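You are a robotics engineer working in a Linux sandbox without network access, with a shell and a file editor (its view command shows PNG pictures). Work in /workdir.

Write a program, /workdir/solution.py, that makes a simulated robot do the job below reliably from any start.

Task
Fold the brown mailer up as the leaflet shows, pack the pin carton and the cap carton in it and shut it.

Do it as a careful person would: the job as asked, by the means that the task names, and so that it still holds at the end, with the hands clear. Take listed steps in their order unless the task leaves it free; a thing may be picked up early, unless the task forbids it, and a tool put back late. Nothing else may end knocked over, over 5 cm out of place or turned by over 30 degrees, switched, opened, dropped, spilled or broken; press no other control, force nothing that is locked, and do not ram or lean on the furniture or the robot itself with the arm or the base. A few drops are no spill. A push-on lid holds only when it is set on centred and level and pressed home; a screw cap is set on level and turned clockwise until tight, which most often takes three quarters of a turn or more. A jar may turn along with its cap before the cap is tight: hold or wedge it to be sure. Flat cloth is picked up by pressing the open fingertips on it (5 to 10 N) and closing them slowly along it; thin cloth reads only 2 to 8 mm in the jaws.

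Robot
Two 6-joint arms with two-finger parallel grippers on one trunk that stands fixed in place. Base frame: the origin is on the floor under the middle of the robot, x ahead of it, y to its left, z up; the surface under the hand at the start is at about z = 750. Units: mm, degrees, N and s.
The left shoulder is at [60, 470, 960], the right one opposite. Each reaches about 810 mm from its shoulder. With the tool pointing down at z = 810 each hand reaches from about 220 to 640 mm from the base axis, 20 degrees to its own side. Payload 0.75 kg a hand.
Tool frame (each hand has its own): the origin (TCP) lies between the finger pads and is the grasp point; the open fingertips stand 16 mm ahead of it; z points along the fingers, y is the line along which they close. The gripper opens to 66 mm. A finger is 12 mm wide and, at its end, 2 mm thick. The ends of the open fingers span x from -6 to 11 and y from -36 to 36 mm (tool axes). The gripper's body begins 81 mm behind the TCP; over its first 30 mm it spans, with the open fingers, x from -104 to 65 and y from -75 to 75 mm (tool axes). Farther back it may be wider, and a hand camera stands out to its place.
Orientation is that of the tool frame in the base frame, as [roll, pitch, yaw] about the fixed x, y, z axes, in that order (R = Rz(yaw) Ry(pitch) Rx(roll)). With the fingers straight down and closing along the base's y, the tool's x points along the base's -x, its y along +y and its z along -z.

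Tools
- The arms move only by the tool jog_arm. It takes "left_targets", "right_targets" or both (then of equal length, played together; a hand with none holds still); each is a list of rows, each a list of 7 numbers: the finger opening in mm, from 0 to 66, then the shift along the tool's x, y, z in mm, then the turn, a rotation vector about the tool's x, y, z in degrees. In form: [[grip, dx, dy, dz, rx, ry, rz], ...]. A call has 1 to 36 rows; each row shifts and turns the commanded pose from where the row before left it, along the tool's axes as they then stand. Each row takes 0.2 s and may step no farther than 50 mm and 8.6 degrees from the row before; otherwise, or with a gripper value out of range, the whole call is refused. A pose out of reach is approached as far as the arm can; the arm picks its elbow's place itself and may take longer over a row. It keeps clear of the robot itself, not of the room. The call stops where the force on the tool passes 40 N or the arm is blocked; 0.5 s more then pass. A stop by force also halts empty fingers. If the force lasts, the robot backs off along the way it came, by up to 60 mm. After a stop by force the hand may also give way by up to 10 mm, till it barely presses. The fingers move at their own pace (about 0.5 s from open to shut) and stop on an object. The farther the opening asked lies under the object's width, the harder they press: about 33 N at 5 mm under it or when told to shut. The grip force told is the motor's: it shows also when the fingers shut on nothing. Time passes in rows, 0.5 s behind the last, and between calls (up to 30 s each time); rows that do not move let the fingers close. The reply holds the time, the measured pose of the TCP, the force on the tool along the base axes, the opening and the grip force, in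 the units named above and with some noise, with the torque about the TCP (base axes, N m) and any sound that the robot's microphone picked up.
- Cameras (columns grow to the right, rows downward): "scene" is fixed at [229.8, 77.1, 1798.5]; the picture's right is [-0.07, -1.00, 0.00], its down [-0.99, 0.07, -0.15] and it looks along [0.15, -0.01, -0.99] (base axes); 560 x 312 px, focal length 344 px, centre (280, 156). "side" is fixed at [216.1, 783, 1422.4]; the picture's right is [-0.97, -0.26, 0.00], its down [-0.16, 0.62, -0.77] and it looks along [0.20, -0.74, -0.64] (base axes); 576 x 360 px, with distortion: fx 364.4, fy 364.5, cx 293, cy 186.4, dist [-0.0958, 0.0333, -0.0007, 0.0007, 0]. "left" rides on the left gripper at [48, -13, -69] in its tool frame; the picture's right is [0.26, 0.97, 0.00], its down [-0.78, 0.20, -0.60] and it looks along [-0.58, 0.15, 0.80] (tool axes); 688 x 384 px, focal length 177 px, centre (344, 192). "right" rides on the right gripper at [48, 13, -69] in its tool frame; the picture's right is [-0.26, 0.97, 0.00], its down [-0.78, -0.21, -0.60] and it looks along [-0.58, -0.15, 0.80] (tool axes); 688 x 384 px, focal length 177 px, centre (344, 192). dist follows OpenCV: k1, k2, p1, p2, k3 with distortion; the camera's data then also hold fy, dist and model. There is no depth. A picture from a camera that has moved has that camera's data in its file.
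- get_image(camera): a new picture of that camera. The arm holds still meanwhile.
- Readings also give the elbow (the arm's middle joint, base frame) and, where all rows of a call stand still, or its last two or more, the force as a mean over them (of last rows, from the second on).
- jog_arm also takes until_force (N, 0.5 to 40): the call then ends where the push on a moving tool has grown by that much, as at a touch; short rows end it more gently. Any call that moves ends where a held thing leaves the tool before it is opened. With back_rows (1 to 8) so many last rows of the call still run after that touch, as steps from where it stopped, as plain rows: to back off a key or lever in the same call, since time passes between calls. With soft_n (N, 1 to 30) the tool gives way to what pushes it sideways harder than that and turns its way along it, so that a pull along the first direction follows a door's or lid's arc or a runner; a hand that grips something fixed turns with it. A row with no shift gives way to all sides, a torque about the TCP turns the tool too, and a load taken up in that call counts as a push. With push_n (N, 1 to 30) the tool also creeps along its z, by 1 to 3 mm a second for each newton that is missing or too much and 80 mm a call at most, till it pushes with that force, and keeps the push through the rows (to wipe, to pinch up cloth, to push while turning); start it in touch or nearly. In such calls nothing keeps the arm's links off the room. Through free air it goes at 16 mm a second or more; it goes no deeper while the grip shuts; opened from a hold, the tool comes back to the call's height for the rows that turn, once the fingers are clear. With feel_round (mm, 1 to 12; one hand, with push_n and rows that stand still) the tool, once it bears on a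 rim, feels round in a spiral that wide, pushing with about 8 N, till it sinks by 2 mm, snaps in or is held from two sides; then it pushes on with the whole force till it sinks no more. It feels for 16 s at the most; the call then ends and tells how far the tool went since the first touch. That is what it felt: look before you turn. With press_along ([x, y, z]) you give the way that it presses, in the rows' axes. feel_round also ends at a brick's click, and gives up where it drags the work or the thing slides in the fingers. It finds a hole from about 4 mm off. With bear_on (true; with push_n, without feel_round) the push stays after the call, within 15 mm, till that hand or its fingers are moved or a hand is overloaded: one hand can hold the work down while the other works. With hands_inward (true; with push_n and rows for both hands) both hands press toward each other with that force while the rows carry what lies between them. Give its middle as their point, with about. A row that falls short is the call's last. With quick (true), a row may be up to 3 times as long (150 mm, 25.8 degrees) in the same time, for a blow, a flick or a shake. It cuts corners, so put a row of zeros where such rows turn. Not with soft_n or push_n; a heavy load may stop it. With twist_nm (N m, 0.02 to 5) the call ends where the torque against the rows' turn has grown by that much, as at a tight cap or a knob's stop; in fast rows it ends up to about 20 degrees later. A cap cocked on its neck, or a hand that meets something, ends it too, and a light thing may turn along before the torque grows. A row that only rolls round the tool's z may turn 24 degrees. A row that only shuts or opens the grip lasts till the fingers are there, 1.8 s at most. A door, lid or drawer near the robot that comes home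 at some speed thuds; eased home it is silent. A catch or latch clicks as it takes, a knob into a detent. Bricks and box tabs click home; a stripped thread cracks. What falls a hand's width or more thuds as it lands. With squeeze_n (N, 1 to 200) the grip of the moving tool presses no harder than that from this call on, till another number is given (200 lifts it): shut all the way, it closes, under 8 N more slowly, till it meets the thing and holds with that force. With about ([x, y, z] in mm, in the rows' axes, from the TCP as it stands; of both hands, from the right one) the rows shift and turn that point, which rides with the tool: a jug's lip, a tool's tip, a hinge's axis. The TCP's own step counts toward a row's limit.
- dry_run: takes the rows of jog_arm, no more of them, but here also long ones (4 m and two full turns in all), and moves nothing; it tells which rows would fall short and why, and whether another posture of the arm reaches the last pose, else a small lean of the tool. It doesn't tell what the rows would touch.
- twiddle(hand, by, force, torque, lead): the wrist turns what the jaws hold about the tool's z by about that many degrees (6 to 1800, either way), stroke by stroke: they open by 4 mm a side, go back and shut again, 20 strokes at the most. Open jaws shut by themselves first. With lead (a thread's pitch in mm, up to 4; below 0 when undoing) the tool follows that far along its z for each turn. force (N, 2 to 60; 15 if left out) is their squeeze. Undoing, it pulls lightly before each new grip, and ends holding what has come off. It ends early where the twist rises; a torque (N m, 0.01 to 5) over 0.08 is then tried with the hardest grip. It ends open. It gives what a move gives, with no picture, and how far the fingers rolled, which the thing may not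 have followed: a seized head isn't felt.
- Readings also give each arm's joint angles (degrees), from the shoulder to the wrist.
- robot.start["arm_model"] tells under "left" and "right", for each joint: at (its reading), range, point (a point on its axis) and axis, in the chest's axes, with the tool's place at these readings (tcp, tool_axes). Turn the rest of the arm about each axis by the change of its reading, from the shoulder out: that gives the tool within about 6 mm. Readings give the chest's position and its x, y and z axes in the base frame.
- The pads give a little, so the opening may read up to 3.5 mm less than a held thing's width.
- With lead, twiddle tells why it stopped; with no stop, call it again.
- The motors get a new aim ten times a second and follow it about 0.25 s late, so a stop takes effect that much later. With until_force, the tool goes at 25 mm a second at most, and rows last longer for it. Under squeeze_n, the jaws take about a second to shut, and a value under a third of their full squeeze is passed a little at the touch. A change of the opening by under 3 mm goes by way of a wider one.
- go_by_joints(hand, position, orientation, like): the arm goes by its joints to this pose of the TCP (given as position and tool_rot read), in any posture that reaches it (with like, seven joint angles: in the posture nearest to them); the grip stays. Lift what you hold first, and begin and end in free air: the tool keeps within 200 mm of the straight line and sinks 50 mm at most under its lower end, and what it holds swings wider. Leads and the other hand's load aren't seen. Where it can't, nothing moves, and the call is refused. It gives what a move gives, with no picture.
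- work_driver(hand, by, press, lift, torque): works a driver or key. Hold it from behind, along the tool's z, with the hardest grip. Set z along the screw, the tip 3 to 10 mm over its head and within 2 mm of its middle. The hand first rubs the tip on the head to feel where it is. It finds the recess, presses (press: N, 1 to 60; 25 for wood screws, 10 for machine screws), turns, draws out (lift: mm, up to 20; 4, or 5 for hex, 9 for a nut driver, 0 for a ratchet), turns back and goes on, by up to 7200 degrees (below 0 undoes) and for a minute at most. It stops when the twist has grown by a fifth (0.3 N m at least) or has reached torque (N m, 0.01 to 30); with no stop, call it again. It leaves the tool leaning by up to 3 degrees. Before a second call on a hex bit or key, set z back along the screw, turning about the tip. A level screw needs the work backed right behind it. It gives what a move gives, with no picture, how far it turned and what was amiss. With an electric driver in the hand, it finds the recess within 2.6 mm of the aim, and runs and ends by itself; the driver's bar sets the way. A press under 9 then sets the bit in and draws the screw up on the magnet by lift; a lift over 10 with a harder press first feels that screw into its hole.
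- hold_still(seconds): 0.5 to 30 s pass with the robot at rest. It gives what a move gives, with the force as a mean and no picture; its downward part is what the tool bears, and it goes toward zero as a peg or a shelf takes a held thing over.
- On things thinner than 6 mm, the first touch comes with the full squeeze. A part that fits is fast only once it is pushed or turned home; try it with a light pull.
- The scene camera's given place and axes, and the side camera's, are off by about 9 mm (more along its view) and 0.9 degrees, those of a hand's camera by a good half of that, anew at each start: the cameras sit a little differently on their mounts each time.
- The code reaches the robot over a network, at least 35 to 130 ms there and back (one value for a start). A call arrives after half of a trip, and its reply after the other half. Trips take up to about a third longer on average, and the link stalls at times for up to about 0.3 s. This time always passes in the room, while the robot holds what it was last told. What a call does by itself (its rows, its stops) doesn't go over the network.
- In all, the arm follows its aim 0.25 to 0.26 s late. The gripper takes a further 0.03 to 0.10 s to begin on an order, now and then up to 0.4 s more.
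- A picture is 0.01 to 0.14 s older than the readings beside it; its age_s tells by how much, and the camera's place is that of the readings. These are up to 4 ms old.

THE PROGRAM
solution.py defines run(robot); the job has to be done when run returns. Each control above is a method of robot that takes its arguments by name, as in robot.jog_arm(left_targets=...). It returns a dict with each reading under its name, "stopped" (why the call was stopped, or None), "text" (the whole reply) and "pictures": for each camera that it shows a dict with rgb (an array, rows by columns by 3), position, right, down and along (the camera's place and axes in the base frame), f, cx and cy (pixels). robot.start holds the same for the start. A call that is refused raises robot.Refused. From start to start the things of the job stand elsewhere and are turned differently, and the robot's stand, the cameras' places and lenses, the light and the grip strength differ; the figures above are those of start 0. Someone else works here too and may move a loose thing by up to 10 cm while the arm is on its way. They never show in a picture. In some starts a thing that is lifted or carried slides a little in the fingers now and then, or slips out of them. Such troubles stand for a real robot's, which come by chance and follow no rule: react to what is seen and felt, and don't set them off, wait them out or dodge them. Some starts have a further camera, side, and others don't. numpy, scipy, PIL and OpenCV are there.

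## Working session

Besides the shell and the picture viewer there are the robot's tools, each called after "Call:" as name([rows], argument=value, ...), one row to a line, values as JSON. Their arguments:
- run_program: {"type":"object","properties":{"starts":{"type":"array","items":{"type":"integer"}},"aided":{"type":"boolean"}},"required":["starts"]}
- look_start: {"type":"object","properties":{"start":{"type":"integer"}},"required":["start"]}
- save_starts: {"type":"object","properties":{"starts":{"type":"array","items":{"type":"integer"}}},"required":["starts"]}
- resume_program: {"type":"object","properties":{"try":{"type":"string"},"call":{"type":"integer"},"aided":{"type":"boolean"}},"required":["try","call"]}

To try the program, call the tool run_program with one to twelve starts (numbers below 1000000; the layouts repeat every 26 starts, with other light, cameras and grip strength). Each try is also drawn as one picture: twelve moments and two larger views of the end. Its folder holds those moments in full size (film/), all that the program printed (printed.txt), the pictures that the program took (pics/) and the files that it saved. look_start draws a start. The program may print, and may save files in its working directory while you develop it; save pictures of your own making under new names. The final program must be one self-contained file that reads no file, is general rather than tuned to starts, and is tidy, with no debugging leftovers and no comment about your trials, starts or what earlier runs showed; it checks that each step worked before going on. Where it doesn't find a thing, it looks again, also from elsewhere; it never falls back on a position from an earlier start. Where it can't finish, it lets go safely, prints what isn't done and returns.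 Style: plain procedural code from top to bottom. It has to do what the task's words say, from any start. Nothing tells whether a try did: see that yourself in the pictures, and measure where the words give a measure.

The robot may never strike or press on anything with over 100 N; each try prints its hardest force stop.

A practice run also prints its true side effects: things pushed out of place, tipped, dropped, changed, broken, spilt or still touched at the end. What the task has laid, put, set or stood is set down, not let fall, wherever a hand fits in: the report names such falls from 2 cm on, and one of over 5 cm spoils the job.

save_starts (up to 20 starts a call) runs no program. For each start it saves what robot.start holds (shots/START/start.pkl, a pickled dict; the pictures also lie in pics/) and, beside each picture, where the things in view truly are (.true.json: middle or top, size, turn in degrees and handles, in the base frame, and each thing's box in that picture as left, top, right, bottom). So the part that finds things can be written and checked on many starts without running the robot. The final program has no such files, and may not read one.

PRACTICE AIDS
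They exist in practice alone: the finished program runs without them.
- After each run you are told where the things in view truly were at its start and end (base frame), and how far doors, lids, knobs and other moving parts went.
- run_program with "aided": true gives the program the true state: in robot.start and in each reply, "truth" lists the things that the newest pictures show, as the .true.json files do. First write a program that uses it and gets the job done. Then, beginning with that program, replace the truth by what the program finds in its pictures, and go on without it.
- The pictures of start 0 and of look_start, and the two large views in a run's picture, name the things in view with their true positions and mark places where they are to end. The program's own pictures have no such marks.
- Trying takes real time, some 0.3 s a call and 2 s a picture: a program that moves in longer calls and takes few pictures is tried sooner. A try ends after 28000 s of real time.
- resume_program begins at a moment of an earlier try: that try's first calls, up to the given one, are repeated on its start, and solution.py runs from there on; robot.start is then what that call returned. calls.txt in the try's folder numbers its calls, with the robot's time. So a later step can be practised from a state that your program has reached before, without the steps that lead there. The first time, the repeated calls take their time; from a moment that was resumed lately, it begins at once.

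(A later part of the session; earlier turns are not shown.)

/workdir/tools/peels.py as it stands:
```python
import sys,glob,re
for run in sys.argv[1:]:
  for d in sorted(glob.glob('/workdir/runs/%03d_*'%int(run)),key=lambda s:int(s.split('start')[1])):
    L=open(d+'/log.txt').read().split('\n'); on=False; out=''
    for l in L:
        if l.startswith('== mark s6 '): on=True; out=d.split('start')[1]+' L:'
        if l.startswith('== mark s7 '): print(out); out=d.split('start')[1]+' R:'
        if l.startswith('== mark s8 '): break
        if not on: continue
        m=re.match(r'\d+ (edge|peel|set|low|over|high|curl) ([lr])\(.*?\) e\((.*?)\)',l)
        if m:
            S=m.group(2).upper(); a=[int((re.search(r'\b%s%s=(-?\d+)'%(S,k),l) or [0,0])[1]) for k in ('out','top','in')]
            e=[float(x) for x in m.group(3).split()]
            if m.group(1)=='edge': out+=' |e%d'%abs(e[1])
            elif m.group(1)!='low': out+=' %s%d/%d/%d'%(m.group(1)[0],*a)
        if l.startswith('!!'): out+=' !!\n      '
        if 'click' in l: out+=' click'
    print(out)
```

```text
truly, at the start (base frame, mm): brown mailer middle [361.0, 147.0, 751.0], turned -116.0 degrees; pin carton middle [364.0, 397.0, 758.0], turned 87.0 degrees; brown mailer inside top [365.0, 146.0, 753.0], turned -116.0 degrees; cap carton middle [528.0, -188.0, 759.0], turned -79.0 degrees; brown mailer right inner wall middle [281.0, -17.0, 751.0], turned to -0.0 degrees (shut 90.0, open 0.0); brown mailer right back ear middle [385.0, 16.0, 751.0], turned to 0.0 degrees (shut 90.0, open 0.0); brown mailer right wall top middle [295.0, 12.0, 751.0], turned to -0.0 degrees (shut 90.0, open 0.0); brown mailer right outer wall middle [309.0, 42.0, 751.0], turned to -0.0 degrees (shut 90.0, open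 0.0); brown mailer right lid wing middle [462.0, -12.0, 751.0], turned to 0.0 degrees (shut 90.0, open 0.0); brown mailer right front ear middle [242.0, 86.0, 751.0], turned to -0.0 degrees (shut 90.0, open 0.0); brown mailer left inner wall middle [442.0, 312.0, 751.0], turned to -0.0 degrees (shut 90.0, open 0.0); brown mailer back wall middle [434.0, 112.0, 751.0], turned to -0.0 degrees (shut 90.0, open 0.0); brown mailer left wall top middle [428.0, 283.0, 751.0], turned to -0.0 degrees (shut 90.0, open 0.0); brown mailer left front ear middle [337.0, 279.0, 751.0], turned to -0.0 degrees (shut 90.0, open 0.0); brown mailer lid middle [505.0, 77.0, 751.0], turned to -0.0 degrees (shut 90.0, open 0.0); brown mailer left outer wall middle [413.0, 253.0, 751.0], turned to -0.0 degrees (shut 90.0, open 0.0)
truly, at the end (base frame, mm): brown mailer middle [389.0, 8.0, 751.0], turned -90.0 degrees; pin carton middle [385.0, 37.0, 761.0], turned 0.0 degrees; brown mailer inside top [393.0, 8.0, 753.0], turned -90.0 degrees; cap carton middle [386.0, -27.0, 762.0], turned -1.0 degrees; white plug middle [331.0, -533.0, 757.0], turned -90.0 degrees; green plug middle [295.0, -455.0, 757.0], turned -90.0 degrees; red plug middle [367.0, -455.0, 757.0], turned -90.0 degrees; blue plug middle [403.0, -535.0, 757.0], turned -90.0 degrees; black plug middle [439.0, -453.0, 757.0], turned -90.0 degrees; yellow plug middle [475.0, -535.0, 757.0], turned -90.0 degrees
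truly, parts that move: brown mailer right inner wall turns from 90 (shut) to 0 (open) degrees: -0 at the start, -0.6 to 103.6 on the way, 86.7 at the end; brown mailer right back ear turns from 90 (shut) to 0 (open) degrees: 0 at the start, -35.3 to 143.2 on the way, 89.5 at the end; brown mailer right wall top turns from 90 (shut) to 0 (open) degrees: -0 at the start, -1 to 99 on the way, 92.6 at the end; brown mailer right outer wall turns from 90 (shut) to 0 (open) degrees: -0 at the start, -1.4 to 90.4 on the way, 89.5 at the end; brown mailer right lid wing turns from 90 (shut) to 0 (open) degrees: 0 at the start, -9.7 to 154.5 on the way, 91.1 at the end; brown mailer right front ear turns from 90 (shut) to 0 (open) degrees: -0 at the start, -13.5 to 145.1 on the way, 89.4 at the end; brown mailer left inner wall turns from 90 (shut) to 0 (open) degrees: -0 at the start, -0 to 108.6 on the way, 86.6 at the end; brown mailer back wall turns from 90 (shut) to 0 (open) degrees: -0 at the start, -0.1 to 150 on the way, 91.3 at the end
SUMMARY step 13 t 1158.3 real 1563  [-1 -2 1 y0]

start 38: the program ran to its end; ended at 1162 s after 459 calls; force stops 0; side effects: none; picture: runs/072_start38/film.png
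truly, at the start (base frame, mm): brown mailer middle [326.0, -7.0, 751.0], turned -70.0 degrees; pin carton middle [315.0, 318.0, 758.0], turned 84.0 degrees; brown mailer inside top [330.0, -5.0, 753.0], turned -70.0 degrees; cap carton middle [348.0, -275.0, 759.0], turned 25.0 degrees; brown mailer left back ear middle [364.0, 121.0, 751.0], turned to 0.0 degrees (shut 90.0, open 0.0); brown mailer left lid wing middle [444.0, 140.0, 751.0], turned to 0.0 degrees (shut 90.0, open 0.0); brown mailer left wall top middle [275.0, 135.0, 751.0], turned to -0.0 degrees (shut 90.0, open 0.0); brown mailer left inner wall middle [264.0, 165.0, 751.0], turned to -0.0 degrees (shut 90.0, open 0.0); brown mailer left outer wall middle [286.0, 104.0, 751.0], turned to -0.0 degrees (shut 90.0, open 0.0); brown mailer right front ear middle [288.0, -135.0, 751.0], turned to -0.0 degrees (shut 90.0, open 0.0); brown mailer right outer wall middle [366.0, -118.0, 751.0], turned to -0.0 degrees (shut 90.0, open 0.0); brown mailer right wall top middle [377.0, -149.0, 751.0], turned to -0.0 degrees (shut 90.0, open 0.0); brown mailer right inner wall middle [388.0, -179.0, 751.0], turned to -0.0 degrees (shut 90.0, open 0.0); brown mailer back wall middle [402.0, 21.0, 751.0], turned to -0.0 degrees (shut 90.0, open 0.0); brown mailer lid middle [477.0, 48.0, 751.0], turned to -0.0 degrees (shut 90.0, open 0.0); brown mailer right back ear middle [437.0, -81.0, 751.0], turned to 0.0 degrees (shut 90.0, open 0.0)
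truly, at the end (base frame, mm): brown mailer middle [385.0, 7.0, 751.0], turned -92.0 degrees; pin carton middle [383.0, 36.0, 761.0], turned -2.0 degrees; brown mailer inside top [389.0, 7.0, 753.0], turned -92.0 degrees; cap carton middle [383.0, -28.0, 762.0], turned -3.0 degrees; green plug middle [295.0, -555.0, 757.0], turned -90.0 degrees; red plug middle [367.0, -555.0, 757.0], turned -90.0 degrees; white plug middle [331.0, -633.0, 757.0], turned -90.0 degrees; black plug middle [439.0, -553.0, 757.0], turned -90.0 degrees; blue plug middle [403.0, -635.0, 757.0], turned -90.0 degrees; yellow plug middle [475.0, -635.0, 757.0], turned -90.0 degrees
truly, parts that move: brown mailer left back ear turns from 90 (shut) to 0 (open) degrees: 0 at the start, -36.6 to 147 on the way, 89.5 at the end; brown mailer left lid wing turns from 90 (shut) to 0 (open) degrees: 0 at the start, 0 to 154.8 on the way, 91.3 at the end; brown mailer left wall top turns from 90 (shut) to 0 (open) degrees: -0 at the start, -0.2 to 98.2 on the way, 92.3 at the end; brown mailer left inner wall turns from 90 (shut) to 0 (open) degrees: -0 at the start, -0.2 to 110.2 on the way, 86.9 at the end; brown mailer left outer wall turns from 90 (shut) to 0 (open) degrees: -0 at the start, -0.2 to 90.4 on the way, 89.5 at the end; brown mailer right front ear turns from 90 (shut) to 0 (open) degrees: -0 at the start, -17.8 to 147.2 on the way, 89.4 at the end; brown mailer right outer wall turns from 90 (shut) to 0 (open) degrees: -0 at the start, -1.6 to 90.4 on the way, 89.5 at the end; brown mailer right wall top turns from 90 (shut) to 0 (open) degrees: -0 at the start, -1 to 99.1 on the way, 92.3 at the end
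SUMMARY step 13 t 1162.0 real 1575  [-1 0 1 y0]

start 39: the program ran to its end; ended at 1153 s after 459 calls; force stops 0; side effects: none; picture: runs/072_start39/film.png
truly, at the start (base frame, mm): brown mailer middle [347.0, -62.0, 751.0], turned -83.0 degrees; pin carton middle [370.0, 231.0, 758.0], turned 174.0 degrees; brown mailer inside top [351.0, -61.0, 753.0], turned -83.0 degrees; cap carton middle [527.0, -260.0, 759.0], turned -106.0 degrees; brown mailer left inner wall middle [324.0, 120.0, 751.0], turned to -0.0 degrees (shut 90.0, open 0.0); brown mailer left wall top middle [328.0, 88.0, 751.0], turned to -0.0 degrees (shut 90.0, open 0.0); brown mailer left outer wall middle [332.0, 55.0, 751.0], turned to -0.0 degrees (shut 90.0, open 0.0); brown mailer right inner wall middle [370.0, -243.0, 751.0], turned to -0.0 degrees (shut 90.0, open 0.0); brown mailer right wall top middle [366.0, -211.0, 751.0], turned to -0.0 degrees (shut 90.0, open 0.0); brown mailer left back ear middle [412.0, 55.0, 751.0], turned to 0.0 degrees (shut 90.0, open 0.0); brown mailer left front ear middle [254.0, 35.0, 751.0], turned to -0.0 degrees (shut 90.0, open 0.0); brown mailer right outer wall middle [362.0, -179.0, 751.0], turned to -0.0 degrees (shut 90.0, open 0.0); brown mailer right back ear middle [440.0, -158.0, 751.0], turned to 0.0 degrees (shut 90.0, open 0.0); brown mailer right front ear middle [282.0, -178.0, 751.0], turned to -0.0 degrees (shut 90.0, open 0.0); brown mailer left lid wing middle [494.0, 56.0, 751.0], turned to 0.0 degrees (shut 90.0, open 0.0); brown mailer right lid wing middle [519.0, -139.0, 751.0], turned to 0.0 degrees (shut 90.0, open 0.0)
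truly, at the end (base frame, mm): brown mailer middle [389.0, 5.0, 751.0], turned -90.0 degrees; pin carton middle [389.0, 42.0, 761.0], turned -1.0 degrees; brown mailer inside top [393.0, 5.0, 753.0], turned -90.0 degrees; cap carton middle [387.0, -25.0, 762.0], turned 1.0 degrees; green plug middle [345.0, -605.0, 757.0], turned -90.0 degrees; red plug middle [417.0, -605.0, 757.0], turned -90.0 degrees; white plug middle [381.0, -683.0, 757.0], turned -90.0 degrees; black plug middle [489.0, -603.0, 757.0], turned -90.0 degrees; yellow plug middle [525.0, -685.0, 757.0], turned -90.0 degrees
truly, parts that move: brown mailer left inner wall turns from 90 (shut) to 0 (open) degrees: -0 at the start, -0.1 to 111.3 on the way, 87.1 at the end; brown mailer left wall top turns from 90 (shut) to 0 (open) degrees: -0 at the start, -0 to 98.3 on the way, 92.1 at the end; brown mailer left outer wall turns from 90 (shut) to 0 (open) degrees: -0 at the start, -0.1 to 90.4 on the way, 89.5 at the end; brown mailer right inner wall turns from 90 (shut) to 0 (open) degrees: -0 at the start, -0.3 to 109.5 on the way, 86.9 at the end; brown mailer right wall top turns from 90 (shut) to 0 (open) degrees: -0 at the start, -0.6 to 99.5 on the way, 92.4 at the end; brown mailer left back ear turns from 90 (shut) to 0 (open) degrees: 0 at the start, -34.2 to 146.8 on the way, 89.5 at the end; brown mailer left front ear turns from 90 (shut) to 0 (open) degrees: -0 at the start, -12.8 to 139.5 on the way, 89.4 at the end; brown mailer right outer wall turns from 90 (shut) to 0 (open) degrees: -0 at the start, -1.5 to 90.4 on the way, 89.5 at the end
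SUMMARY step 13 t 1152.8 real 1602  [-2 0 1 y0]

start 40: the program ran to its end; ended at 1166 s after 475 calls; force stops 0; side effects: none; picture: runs/072_start40/film.png
truly, at the start (base frame, mm): brown mailer middle [397.0, -9.0, 751.0], turned -119.0 degrees; pin carton middle [347.0, 316.0, 758.0], turned 53.0 degrees; brown mailer inside top [400.0, -11.0, 753.0], turned -119.0 degrees; cap carton middle [416.0, -238.0, 759.0], turned -90.0 degrees; brown mailer left front ear middle [379.0, 123.0, 751.0], turned to -0.0 degrees (shut 90.0, open 0.0); brown mailer front wall middle [326.0, 30.0, 751.0], turned to 0.0 degrees (shut 90.0, open 0.0); brown mailer left outer wall middle [454.0, 94.0, 751.0], turned to -0.0 degrees (shut 90.0, open 0.0); brown mailer left wall top middle [470.0, 123.0, 751.0], turned to -0.0 degrees (shut 90.0, open 0.0); brown mailer left inner wall middle [485.0, 151.0, 751.0], turned to -0.0 degrees (shut 90.0, open 0.0); brown mailer right front ear middle [275.0, -65.0, 751.0], turned to -0.0 degrees (shut 90.0, open 0.0); brown mailer right wall top middle [324.0, -141.0, 751.0], turned to -0.0 degrees (shut 90.0, open 0.0); brown mailer right outer wall middle [340.0, -112.0, 751.0], turned to -0.0 degrees (shut 90.0, open 0.0); brown mailer left back ear middle [519.0, 46.0, 751.0], turned to 0.0 degrees (shut 90.0, open 0.0); brown mailer right inner wall middle [308.0, -169.0, 751.0], turned to -0.0 degrees (shut 90.0, open 0.0); brown mailer back wall middle [468.0, -48.0, 751.0], turned to -0.0 degrees (shut 90.0, open 0.0); brown mailer right back ear middle [415.0, -142.0, 751.0], turned to 0.0 degrees (shut 90.0, open 0.0)
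truly, at the end (base frame, mm): brown mailer middle [382.0, 7.0, 751.0], turned -90.0 degrees; pin carton middle [383.0, 37.0, 761.0], turned 1.0 degrees; brown mailer inside top [386.0, 7.0, 753.0], turned -90.0 degrees; cap carton middle [382.0, -27.0, 762.0], turned 1.0 degrees; green plug middle [345.0, -555.0, 757.0], turned -90.0 degrees; red plug middle [417.0, -555.0, 757.0], turned -90.0 degrees; white plug middle [381.0, -633.0, 757.0], turned -90.0 degrees; blue plug middle [453.0, -635.0, 757.0], turned -90.0 degrees; black plug middle [489.0, -553.0, 757.0], turned -90.0 degrees; yellow plug middle [525.0, -635.0, 757.0], turned -90.0 degrees
truly, parts that move: brown mailer left front ear turns from 90 (shut) to 0 (open) degrees: -0 at the start, -8.2 to 146.6 on the way, 89.4 at the end; brown mailer front wall turns from 90 (shut) to 0 (open) degrees: 0 at the start, 0 to 138.8 on the way, 85 at the end; brown mailer left outer wall turns from 90 (shut) to 0 (open) degrees: -0 at the start, -0.1 to 90.4 on the way, 89.5 at the end; brown mailer left wall top turns from 90 (shut) to 0 (open) degrees: -0 at the start, -0.5 to 99.1 on the way, 89.8 at the end; brown mailer left inner wall turns from 90 (shut) to 0 (open) degrees: -0 at the start, -0.6 to 109.1 on the way, 89.5 at the end; brown mailer right front ear turns from 90 (shut) to 0 (open) degrees: -0 at the start, -8.2 to 144.9 on the way, 89.4 at the end; brown mailer right wall top turns from 90 (shut) to 0 (open) degrees: -0 at the start, -3.7 to 98.6 on the way, 92.2 at the end; brown mailer right outer wall turns from 90 (shut) to 0 (open) degrees: -0 at the start, -1.4 to 90.4 on the way, 89.5 at the end
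SUMMARY step 13 t 1166.4 real 1579  [-8 1 1 y0]

start 43: the program ran to its end; ended at 1227 s after 509 calls; force stops 1, the hardest at 40 N; side effects: none; picture: runs/072_start43/film.png
truly, at the start (base frame, mm): brown mailer middle [386.0, 21.0, 751.0], turned -124.0 degrees; pin carton middle [605.0, 187.0, 758.0], turned -85.0 degrees; brown mailer inside top [390.0, 19.0, 753.0], turned -124.0 degrees; cap carton middle [337.0, -223.0, 759.0], turned -166.0 degrees; brown mailer front wall middle [319.0, 66.0, 751.0], turned to 0.0 degrees (shut 90.0, open 0.0); brown mailer left front ear middle [380.0, 155.0, 751.0], turned to -0.0 degrees (shut 90.0, open 0.0); brown mailer left outer wall middle [452.0, 119.0, 751.0], turned to -0.0 degrees (shut 90.0, open 0.0); brown mailer left wall top middle [470.0, 147.0, 751.0], turned to -0.0 degrees (shut 90.0, open 0.0); brown mailer right front ear middle [261.0, -24.0, 751.0], turned to -0.0 degrees (shut 90.0, open 0.0); brown mailer left inner wall middle [488.0, 173.0, 751.0], turned to -0.0 degrees (shut 90.0, open 0.0); brown mailer back wall middle [454.0, -24.0, 751.0], turned to -0.0 degrees (shut 90.0, open 0.0); brown mailer left back ear middle [512.0, 66.0, 751.0], turned to 0.0 degrees (shut 90.0, open 0.0); brown mailer right inner wall middle [285.0, -131.0, 751.0], turned to -0.0 degrees (shut 90.0, open 0.0); brown mailer right wall top middle [303.0, -104.0, 751.0], turned to -0.0 degrees (shut 90.0, open 0.0); brown mailer right outer wall middle [321.0, -77.0, 751.0], turned to -0.0 degrees (shut 90.0, open 0.0); brown mailer right back ear middle [393.0, -112.0, 751.0], turned to 0.0 degrees (shut 90.0, open 0.0)
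truly, at the end (base frame, mm): brown mailer middle [387.0, 5.0, 751.0], turned -91.0 degrees; pin carton middle [389.0, 38.0, 761.0], turned 178.0 degrees; brown mailer inside top [391.0, 5.0, 753.0], turned -91.0 degrees; cap carton middle [385.0, -26.0, 762.0], turned 179.0 degrees; green plug middle [345.0, -605.0, 757.0], turned -90.0 degrees; red plug middle [417.0, -605.0, 757.0], turned -90.0 degrees; white plug middle [381.0, -683.0, 757.0], turned -90.0 degrees; black plug middle [489.0, -603.0, 757.0], turned -90.0 degrees; blue plug middle [453.0, -685.0, 757.0], turned -90.0 degrees; yellow plug middle [525.0, -685.0, 757.0], turned -90.0 degrees
truly, parts that move: brown mailer front wall turns from 90 (shut) to 0 (open) degrees: 0 at the start, 0 to 141 on the way, 85.5 at the end; brown mailer left front ear turns from 90 (shut) to 0 (open) degrees: -0 at the start, -12.8 to 147.2 on the way, 89.4 at the end; brown mailer left outer wall turns from 90 (shut) to 0 (open) degrees: -0 at the start, -0.1 to 90.4 on the way, 89.5 at the end; brown mailer left wall top turns from 90 (shut) to 0 (open) degrees: -0 at the start, -1 to 99.6 on the way, 92.3 at the end; brown mailer right front ear turns from 90 (shut) to 0 (open) degrees: -0 at the start, -12.8 to 145.6 on the way, 89.4 at the end; brown mailer left inner wall turns from 90 (shut) to 0 (open) degrees: -0 at the start, -1.2 to 113.9 on the way, 86.9 at the end; brown mailer back wall turns from 90 (shut) to 0 (open) degrees: -0 at the start, -0 to 150.1 on the way, 91.3 at the end; brown mailer left back ear turns from 90 (shut) to 0 (open) degrees: 0 at the start, -35.8 to 146.8 on the way, 89.5 at the end
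SUMMARY step 13 t 1226.6 real 1686 ['2:the cap carton has moved', '3:stopped in row 13 (left hand): the force on the to', '13:it does not stay shut'] [-2 5 1 y0]

start 46: the program ran to its end; ended at 1168 s after 456 calls; force stops 0; side effects: none; picture: runs/072_start46/film.png
truly, at the start (base frame, mm): brown mailer middle [374.0, -95.0, 751.0], turned -100.0 degrees; pin carton middle [306.0, 254.0, 758.0], turned -84.0 degrees; brown mailer inside top [377.0, -96.0, 753.0], turned -100.0 degrees; cap carton middle [452.0, -442.0, 759.0], turned 51.0 degrees; brown mailer left front ear middle [314.0, 25.0, 751.0], turned to -0.0 degrees (shut 90.0, open 0.0); brown mailer left wall top middle [400.0, 53.0, 751.0], turned to -0.0 degrees (shut 90.0, open 0.0); brown mailer left outer wall middle [394.0, 21.0, 751.0], turned to -0.0 degrees (shut 90.0, open 0.0); brown mailer left inner wall middle [406.0, 85.0, 751.0], turned to -0.0 degrees (shut 90.0, open 0.0); brown mailer right wall top middle [347.0, -244.0, 751.0], turned to -0.0 degrees (shut 90.0, open 0.0); brown mailer right outer wall middle [353.0, -211.0, 751.0], turned to -0.0 degrees (shut 90.0, open 0.0); brown mailer right inner wall middle [341.0, -275.0, 751.0], turned to -0.0 degrees (shut 90.0, open 0.0); brown mailer right front ear middle [276.0, -187.0, 751.0], turned to -0.0 degrees (shut 90.0, open 0.0); brown mailer right back ear middle [433.0, -215.0, 751.0], turned to 0.0 degrees (shut 90.0, open 0.0); brown mailer left back ear middle [471.0, -3.0, 751.0], turned to 0.0 degrees (shut 90.0, open 0.0); brown mailer front wall middle [294.0, -81.0, 751.0], turned to 0.0 degrees (shut 90.0, open 0.0); brown mailer back wall middle [453.0, -109.0, 751.0], turned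 to -0.0 degrees (shut 90.0, open 0.0)
truly, at the end (base frame, mm): brown mailer middle [387.0, 3.0, 751.0], turned -91.0 degrees; pin carton middle [392.0, 35.0, 761.0], turned -180.0 degrees; brown mailer inside top [391.0, 3.0, 753.0], turned -91.0 degrees; cap carton middle [389.0, -29.0, 762.0], turned 179.0 degrees; green plug middle [345.0, -605.0, 757.0], turned -90.0 degrees; red plug middle [417.0, -605.0, 757.0], turned -90.0 degrees; white plug middle [381.0, -683.0, 757.0], turned -90.0 degrees; black plug middle [489.0, -603.0, 757.0], turned -90.0 degrees; blue plug middle [453.0, -685.0, 757.0], turned -90.0 degrees; yellow plug middle [525.0, -685.0, 757.0], turned -90.0 degrees
truly, parts that move: brown mailer left front ear turns from 90 (shut) to 0 (open) degrees: -0 at the start, -10.1 to 137.5 on the way, 89.4 at the end; brown mailer left wall top turns from 90 (shut) to 0 (open) degrees: -0 at the start, -0 to 98.7 on the way, 92.5 at the end; brown mailer left outer wall turns from 90 (shut) to 0 (open) degrees: -0 at the start, -0.2 to 90.4 on the way, 89.5 at the end; brown mailer left inner wall turns from 90 (shut) to 0 (open) degrees: -0 at the start, -0 to 112.3 on the way, 86.7 at the end; brown mailer right wall top turns from 90 (shut) to 0 (open) degrees: -0 at the start, -0.8 to 98.8 on the way, 92.4 at the end; brown mailer right outer wall turns from 90 (shut) to 0 (open) degrees: -0 at the start, -1.6 to 90.4 on the way, 89.5 at the end; brown mailer right inner wall turns from 90 (shut) to 0 (open) degrees: -0 at the start, -0.3 to 103.9 on the way, 86.9 at the end; brown mailer right front ear turns from 90 (shut) to 0 (open) degrees: -0 at the start, -10.1 to 143.9 on the way, 89.4 at the end
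SUMMARY step 13 t 1168.1 real 1581 ['1:the pin carton has moved'] [-6 -2 1 y-1]
```

```bash
cd /workdir; python3 tools/peels.py 72 | cut -c1-110 | grep -v "^ *\(!!\)\?$" | head -30; W=170 ./lg 72.29 7 8 'L(out|top|in|be|fe)|[LR]w|[LR]lidw|lid|tuck' | head -52 | sed -E 's/\{.*\}//'
```

```text
24 L: |e5 p0/0/0 s0/0/0 |e6 p0/0/1 s0/0/1 o0/6/6 !!
       |e12 p12/17/16 s0/8/8 |e14 p11/17/16 s0/8/8 o90/57/21 click
24 R: |e2 p19/10/9 s5/0/0 |e14 p22/8/8 s7/0/0 o90/70/11 click
25 L: |e11 p18/11/10 s4/0/0 |e13 p19/11/10 s5/0/0 o90/67/12 click
25 R: |e9 p17/12/11 s3/0/0 |e14 p19/10/9 s5/0/0 o90/68/11 click
27 L: |e4 p18/11/10 s3/0/0 |e11 p19/10/9 s5/0/0 o90/73/12 click
27 R: |e3 p19/10/9 s4/0/0 |e13 p20/9/8 s6/0/0 o90/72/9 click
29 L: |e3 p18/11/10 s3/0/0 |e9 p18/10/10 s5/0/0 o90/71/11 click
29 R: |e2 p0/10/44 s0/0/20 |e15 p11/7/32 s0/0/21 o88/10/78 !!
       click |e14 p51/35/77 s51/35/77 |e15 p51/35/77 s51/35/77 o76/35/78 !!
       click |e14 p51/36/77 s51/36/77 |e15 p51/36/77 s51/36/77 o78/36/78 !!
       click |e14 p51/36/77 s51/36/77 |e13 p51/36/77 s51/36/77 o76/36/78 !!
       click |e14 p51/36/77 s51/36/77 |e11 p51/36/77 s51/36/77 o79/36/78 !!
       click |e11 p51/36/77 s51/36/77 |e12 p51/36/77 s51/36/77 o79/36/78 !!
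       click
31 L: |e0 p19/10/9 s5/0/0 |e12 p22/8/7 s7/0/0 o90/74/9 click
31 R: |e2 p18/10/10 s4/0/0 |e12 p21/8/7 s6/0/0 o90/72/10 click
33 L: |e4 p0/0/0 s0/0/0 |e5 p0/0/0 s0/0/0 o0/9/6 !!
       |e15 p10/21/15 s0/12/8 |e14 p10/21/14 s0/12/8 o90/61/18 click
33 R: |e14 p21/9/8 s6/0/0 |e14 p22/8/7 s7/0/0 o90/67/10 click
36 L: |e2 p19/10/9 s5/0/0 |e13 p21/8/7 s7/0/0 o89/72/11 click
36 R: |e2 p0/12/38 s0/0/17 |e14 p11/8/29 s0/0/18 o89/49/37 click
38 L: |e2 p17/11/10 s3/0/0 |e5 p18/11/10 s4/0/0 o90/71/13 click
38 R: |e1 p0/12/34 s0/0/15 |e14 p12/8/27 s0/0/16 o88/62/34 click
39 L: |e3 p18/10/9 s4/0/0 |e12 p18/11/10 s4/0/0 o90/67/13 click
39 R: |e0 p20/10/9 s5/0/0 |e14 p23/8/7 s8/0/0 o90/72/10 click
40 L: |e1 p18/11/10 s4/0/0 |e5 p17/13/12 s4/0/0 o90/68/16 click
40 R: |e3 p18/12/11 s3/0/0 |e7 p20/9/8 s6/0/0 o90/68/10 click
43 L: |e0 p17/11/10 s2/0/0 |e1 p19/10/9 s4/0/0 o90/70/14 click
43 R: |e3 p18/11/10 s3/0/0 |e7 p20/9/8 s5/0/0 o90/73/9 click
264 LOC s (376.5 -0.4 2.2) sh0.90  [-1 -5 1 y-1] Rfe=85 b=88 f=90
266 LOC s (376.6 -0.6 2.1) sh0.83  [-1 -4 1 y-1] Rfe=85 b=88 f=90
269 pinch front wall l(-53 24 24) e(-0.2 -1.0 -0.1) F(1 -1 -0) g1.8 [-1 -6 5 y-1 t2] Rbe=84 Rfe=85 b=88 f=88
270 press l(-54 27 23) e(-1.3 1.5 -1.4) F(-1 1 16) g1.9 [-2 -3 4 y-1 t3] Rbe=84 Rfe=85 b=88 f=88
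274 LOC s+r (376.2 -1.4 1.6) sh0.81  [0 -3 2 y-1] Rbe=84 Rfe=85 b=88 f=90
278 down r(-28 -221 1) e(-2.1 -1.1 0.4) F(0 0 1) [0 -4 2 y-1] Rbe=84 Rfe=85 b=88 f=90
279 edge r(-30 -209 0) e(-4.1 2.3 -0.2) F(-0 -9 -2) [0 -3 1 y-1] Rbe=84 Rfe=85 b=88 f=90
281 peel r(-29 -186 47) e(-3.3 3.7 2.9) F(-1 -5 6) [0 -3 1 y-1] Rbe=84 Rfe=85 Rin=44 Rtop=10 b=88 f=90
283 set r(-26 -213 48) e(-0.0 0.5 2.5) F(1 1 -1) [0 -3 2 y-1] Rfe=85 Rin=20 b=88 f=90
286 down r(-27 -222 1) e(-0.8 -1.5 0.7) F(-0 -0 1) [0 -3 2 y-1] Rbe=84 Rfe=85 Rin=20 b=88 f=90
287 edge r(-39 -195 4) e(-12.7 15.7 2.7) F(-0 -1 -1) [0 -3 2 y-2] Rbe=84 Rfe=85 Rin=20 b=88 f=90
289 peel r(-34 -180 46) e(-8.3 7.2 0.9) F(0 -2 -1) [0 -3 2 y-2] Rbe=84 Rfe=85 Rin=32 Rout=11 Rtop=7 b=88 f=90
291 set r(-26 -213 48) e(-0.4 0.9 1.9) F(2 1 -1) [0 -3 2 y-2] Rfe=85 Rin=21 b=88 f=90
293 low r(-0 -203 5) e(-0.2 -1.8 2.1) F(-0 0 1) [0 -3 2 y-2] Rfe=85 Rin=21 b=88 f=90
294 over r(4 -54 71) e(2.2 -2.2 4.9) F(1 -2 1) [0 -3 1 y-2] Rbe=89 Rfe=89 Rin=78 Rout=88 Rtop=10 f=90
297 comb r(4 -54 62) e(0.7 0.4 8.0) F(-1 -0 2) [0 -3 1 y-2] Rbe=89 Rfe=89 Rin=94 Rout=89 Rtop=11 f=90
298 comb r(7 -62 47) e(1.3 -1.7 5.4) F(-0 0 1) [0 -3 1 y-2] Rbe=89 Rfe=89 Rin=128 Rout=87 Rtop=6 f=90
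299 comb r(8 -65 40) e(0.1 2.0 6.1) F(1 1 1) g23.8 [0 -3 2 y-2] Rbe=90 Rfe=90 Rin=135 Rout=90 Rtop=15 f=90
301 pinch r(12 -81 29) e(1.3 -3.9 4.8) F(-3 -5 5) g8.6 [1 -2 1 y-1] Rbe=90 Rfe=90 Rin=125 Rout=91 Rtop=53 f=90
302 out r(12 -82 29) e(1.0 1.4 5.1) F(2 3 1) g8.6 [1 -2 2 y-1] Rbe=90 Rfe=90 Rin=122 Rout=90 Rtop=57 f=90
303 in r(11 -83 29) e(0.1 1.8 4.6) F(0 -0 -1) g8.9 [1 -2 2 y-1] Rbe=90 Rfe=90 Rin=118 Rout=90 Rtop=61 f=90
304 out r(11 -81 28) e(-0.4 1.7 4.4) F(-0 2 3) g10.3 [1 -3 2 y-2] Rbe=90 Rfe=90 Rin=122 Rout=90 Rtop=56 f=90
305 in r(11 -83 28) e(-0.1 1.3 3.6) F(-2 -2 -1) g9.9 [1 -3 2 y-2] Rbe=90 Rfe=90 Rin=117 Rout=90 Rtop=63 f=90
306 out r(11 -81 28) e(-0.2 2.1 4.4) F(3 3 3) g11.8 [1 -3 2 y-2] Rbe=90 Rfe=90 Rin=123 Rout=90 Rtop=52 f=90
307 in r(12 -83 27) e(0.6 1.2 3.4) F(0 -1 0) g10.6 [2 -3 2 y-1] Rbe=90 Rfe=90 Rin=116 Rout=90 Rtop=64 f=90
308 locked r(-16 -150 131) e(-1.4 0.2 0.7) F(0 0 -0) [1 -3 2 y-2] Rfe=86 Rin=78 Rout=52 Rtop=35 b=88 f=90
311 LOC s+r (377.3 -3.4 1.3) sh0.78  [0 -1 2 y-1] Rbe=85 Rfe=86 Rin=78 b=88 f=90
!! roll the right side wall over: its tab did not click home
311  [0 -1 2 y-1] Rbe=85 Rfe=86 Rin=78 b=88 f=90
318 LOC s (377.0 -0.7 1.3) sh0.88  [0 -2 1 y0] Rtop=35
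320 LOC s (377.3 -0.9 1.4) sh0.81  [0 -2 1 y0] Rfe=86 b=88 f=90
323 pinch front wall l(-54 27 25) e(-0.6 1.2 0.4) F(-2 0 1) g1.9 [0 -3 4 y-1 t3] Rbe=85 Rfe=85 Rin=77 b=88 f=89
324 press l(-54 27 24) e(-1.4 1.7 0.1) F(-1 2 20) g2.0 [-1 -2 4 y0 t3] Rbe=85 Rfe=85 Rin=77 b=88 f=89
328 LOC s+r (376.8 -3.7 1.4) sh0.76  [-1 1 1 y-1] Rbe=85 Rfe=86 Rin=77 b=88 f=89
332 down r(-27 -223 0) e(-0.5 -3.2 0.1) F(-2 -4 9) [-1 1 2 y-1] Rbe=85 Rfe=86 Rin=77 Rout=51 Rtop=35 b=88 f=89
333 edge r(-36 -196 2) e(-10.3 14.8 1.4) F(0 0 -1) [-1 1 1 y-1] Rbe=85 Rfe=86 Rin=77 Rout=51 Rtop=35 b=88 f=90
335 peel r(-32 -178 44) e(-6.5 9.1 -0.6) F(3 1 -0) [-1 1 2 y-1] Rbe=85 Rfe=86 Rin=77 Rout=51 Rtop=35 b=88 f=90
337 set r(-26 -214 45) e(0.3 -0.3 -1.3) F(2 2 -2) [-1 0 2 y-1] Rfe=86 Rin=77 Rout=51 Rtop=35 b=88 f=90
340 down r(-27 -222 0) e(-0.6 -1.6 0.1) F(-4 -2 5) [0 0 2 y-1] Rbe=85 Rfe=86 Rin=77 Rout=51 Rtop=35 b=88 f=90
341 edge r(-36 -195 3) e(-10.3 15.8 2.3) F(-0 -0 -0) [0 0 2 y-1] Rbe=85 Rfe=86 Rin=77 Rout=51 Rtop=35 b=88 f=90
343 peel r(-33 -179 42) e(-7.0 8.1 -2.1) F(0 -0 -0) [0 0 2 y-2] Rbe=85 Rfe=86 Rin=77 Rout=51 Rtop=35 b=88 f=90
345 set r(-27 -215 47) e(-0.7 -1.2 0.9) F(-0 1 -1) [0 0 2 y-2] Rfe=86 Rin=77 Rout=51 Rtop=35 b=88 f=90
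347 low r(-1 -204 1) e(-1.0 -2.7 -1.0) F(-3 -1 0) [0 0 2 y-2] Rfe=86 Rin=77 Rout=51 Rtop=35 b=88 f=90
348 over r(-0 -55 63) e(-1.7 -3.4 -3.3) F(-1 -1 -3) [0 0 2 y-2] Rbe=88 Rfe=88 Rin=78 Rout=76 Rtop=35 f=90
351 comb r(3 -55 54) e(-0.3 -1.4 0.1) F(-1 -0 -1) [0 0 2 y-2] Rbe=89 Rfe=89 Rin=86 Rout=82 Rtop=37 f=90
352 comb r(6 -60 44) e(0.6 -0.1 2.2) F(0 2 -1) [0 0 2 y-2] Rbe=89 Rfe=89 Rin=104 Rout=86 Rtop=39 f=90
353 comb r(6 -65 36) e(-1.3 2.4 2.3) F(0 1 -0) [0 0 2 y-2] Rbe=89 Rfe=89 Rin=113 Rout=89 Rtop=46 f=90
355 pinch r(12 -80 25) e(0.7 -2.4 0.9) F(-0 -2 3) g8.3 [0 1 1 y-2] Rbe=90 Rfe=90 Rin=122 Rout=90 Rtop=58 f=90
356 out r(11 -80 25) e(0.1 3.5 1.1) F(2 5 -1) g8.6 [0 1 2 y-2] Rbe=90 Rfe=90 Rin=121 Rout=90 Rtop=58 f=90
357 in r(9 -81 25) e(-1.8 3.2 1.5) F(1 1 -4) g9.0 [-1 0 2 y-2] Rbe=90 Rfe=90 Rin=117 Rout=90 Rtop=62 f=90
358 out r(10 -80 25) e(-1.2 3.4 0.8) F(2 5 -1) g11.3 [-1 0 2 y-2] Rbe=90 Rfe=90 Rin=122 Rout=90 Rtop=54 f=90
359 in r(10 -81 25) e(-1.2 3.1 0.9) F(-2 -2 -2) g9.8 [0 0 2 y-2] Rbe=90 Rfe=90 Rin=117 Rout=90 Rtop=63 b=88 f=90
```

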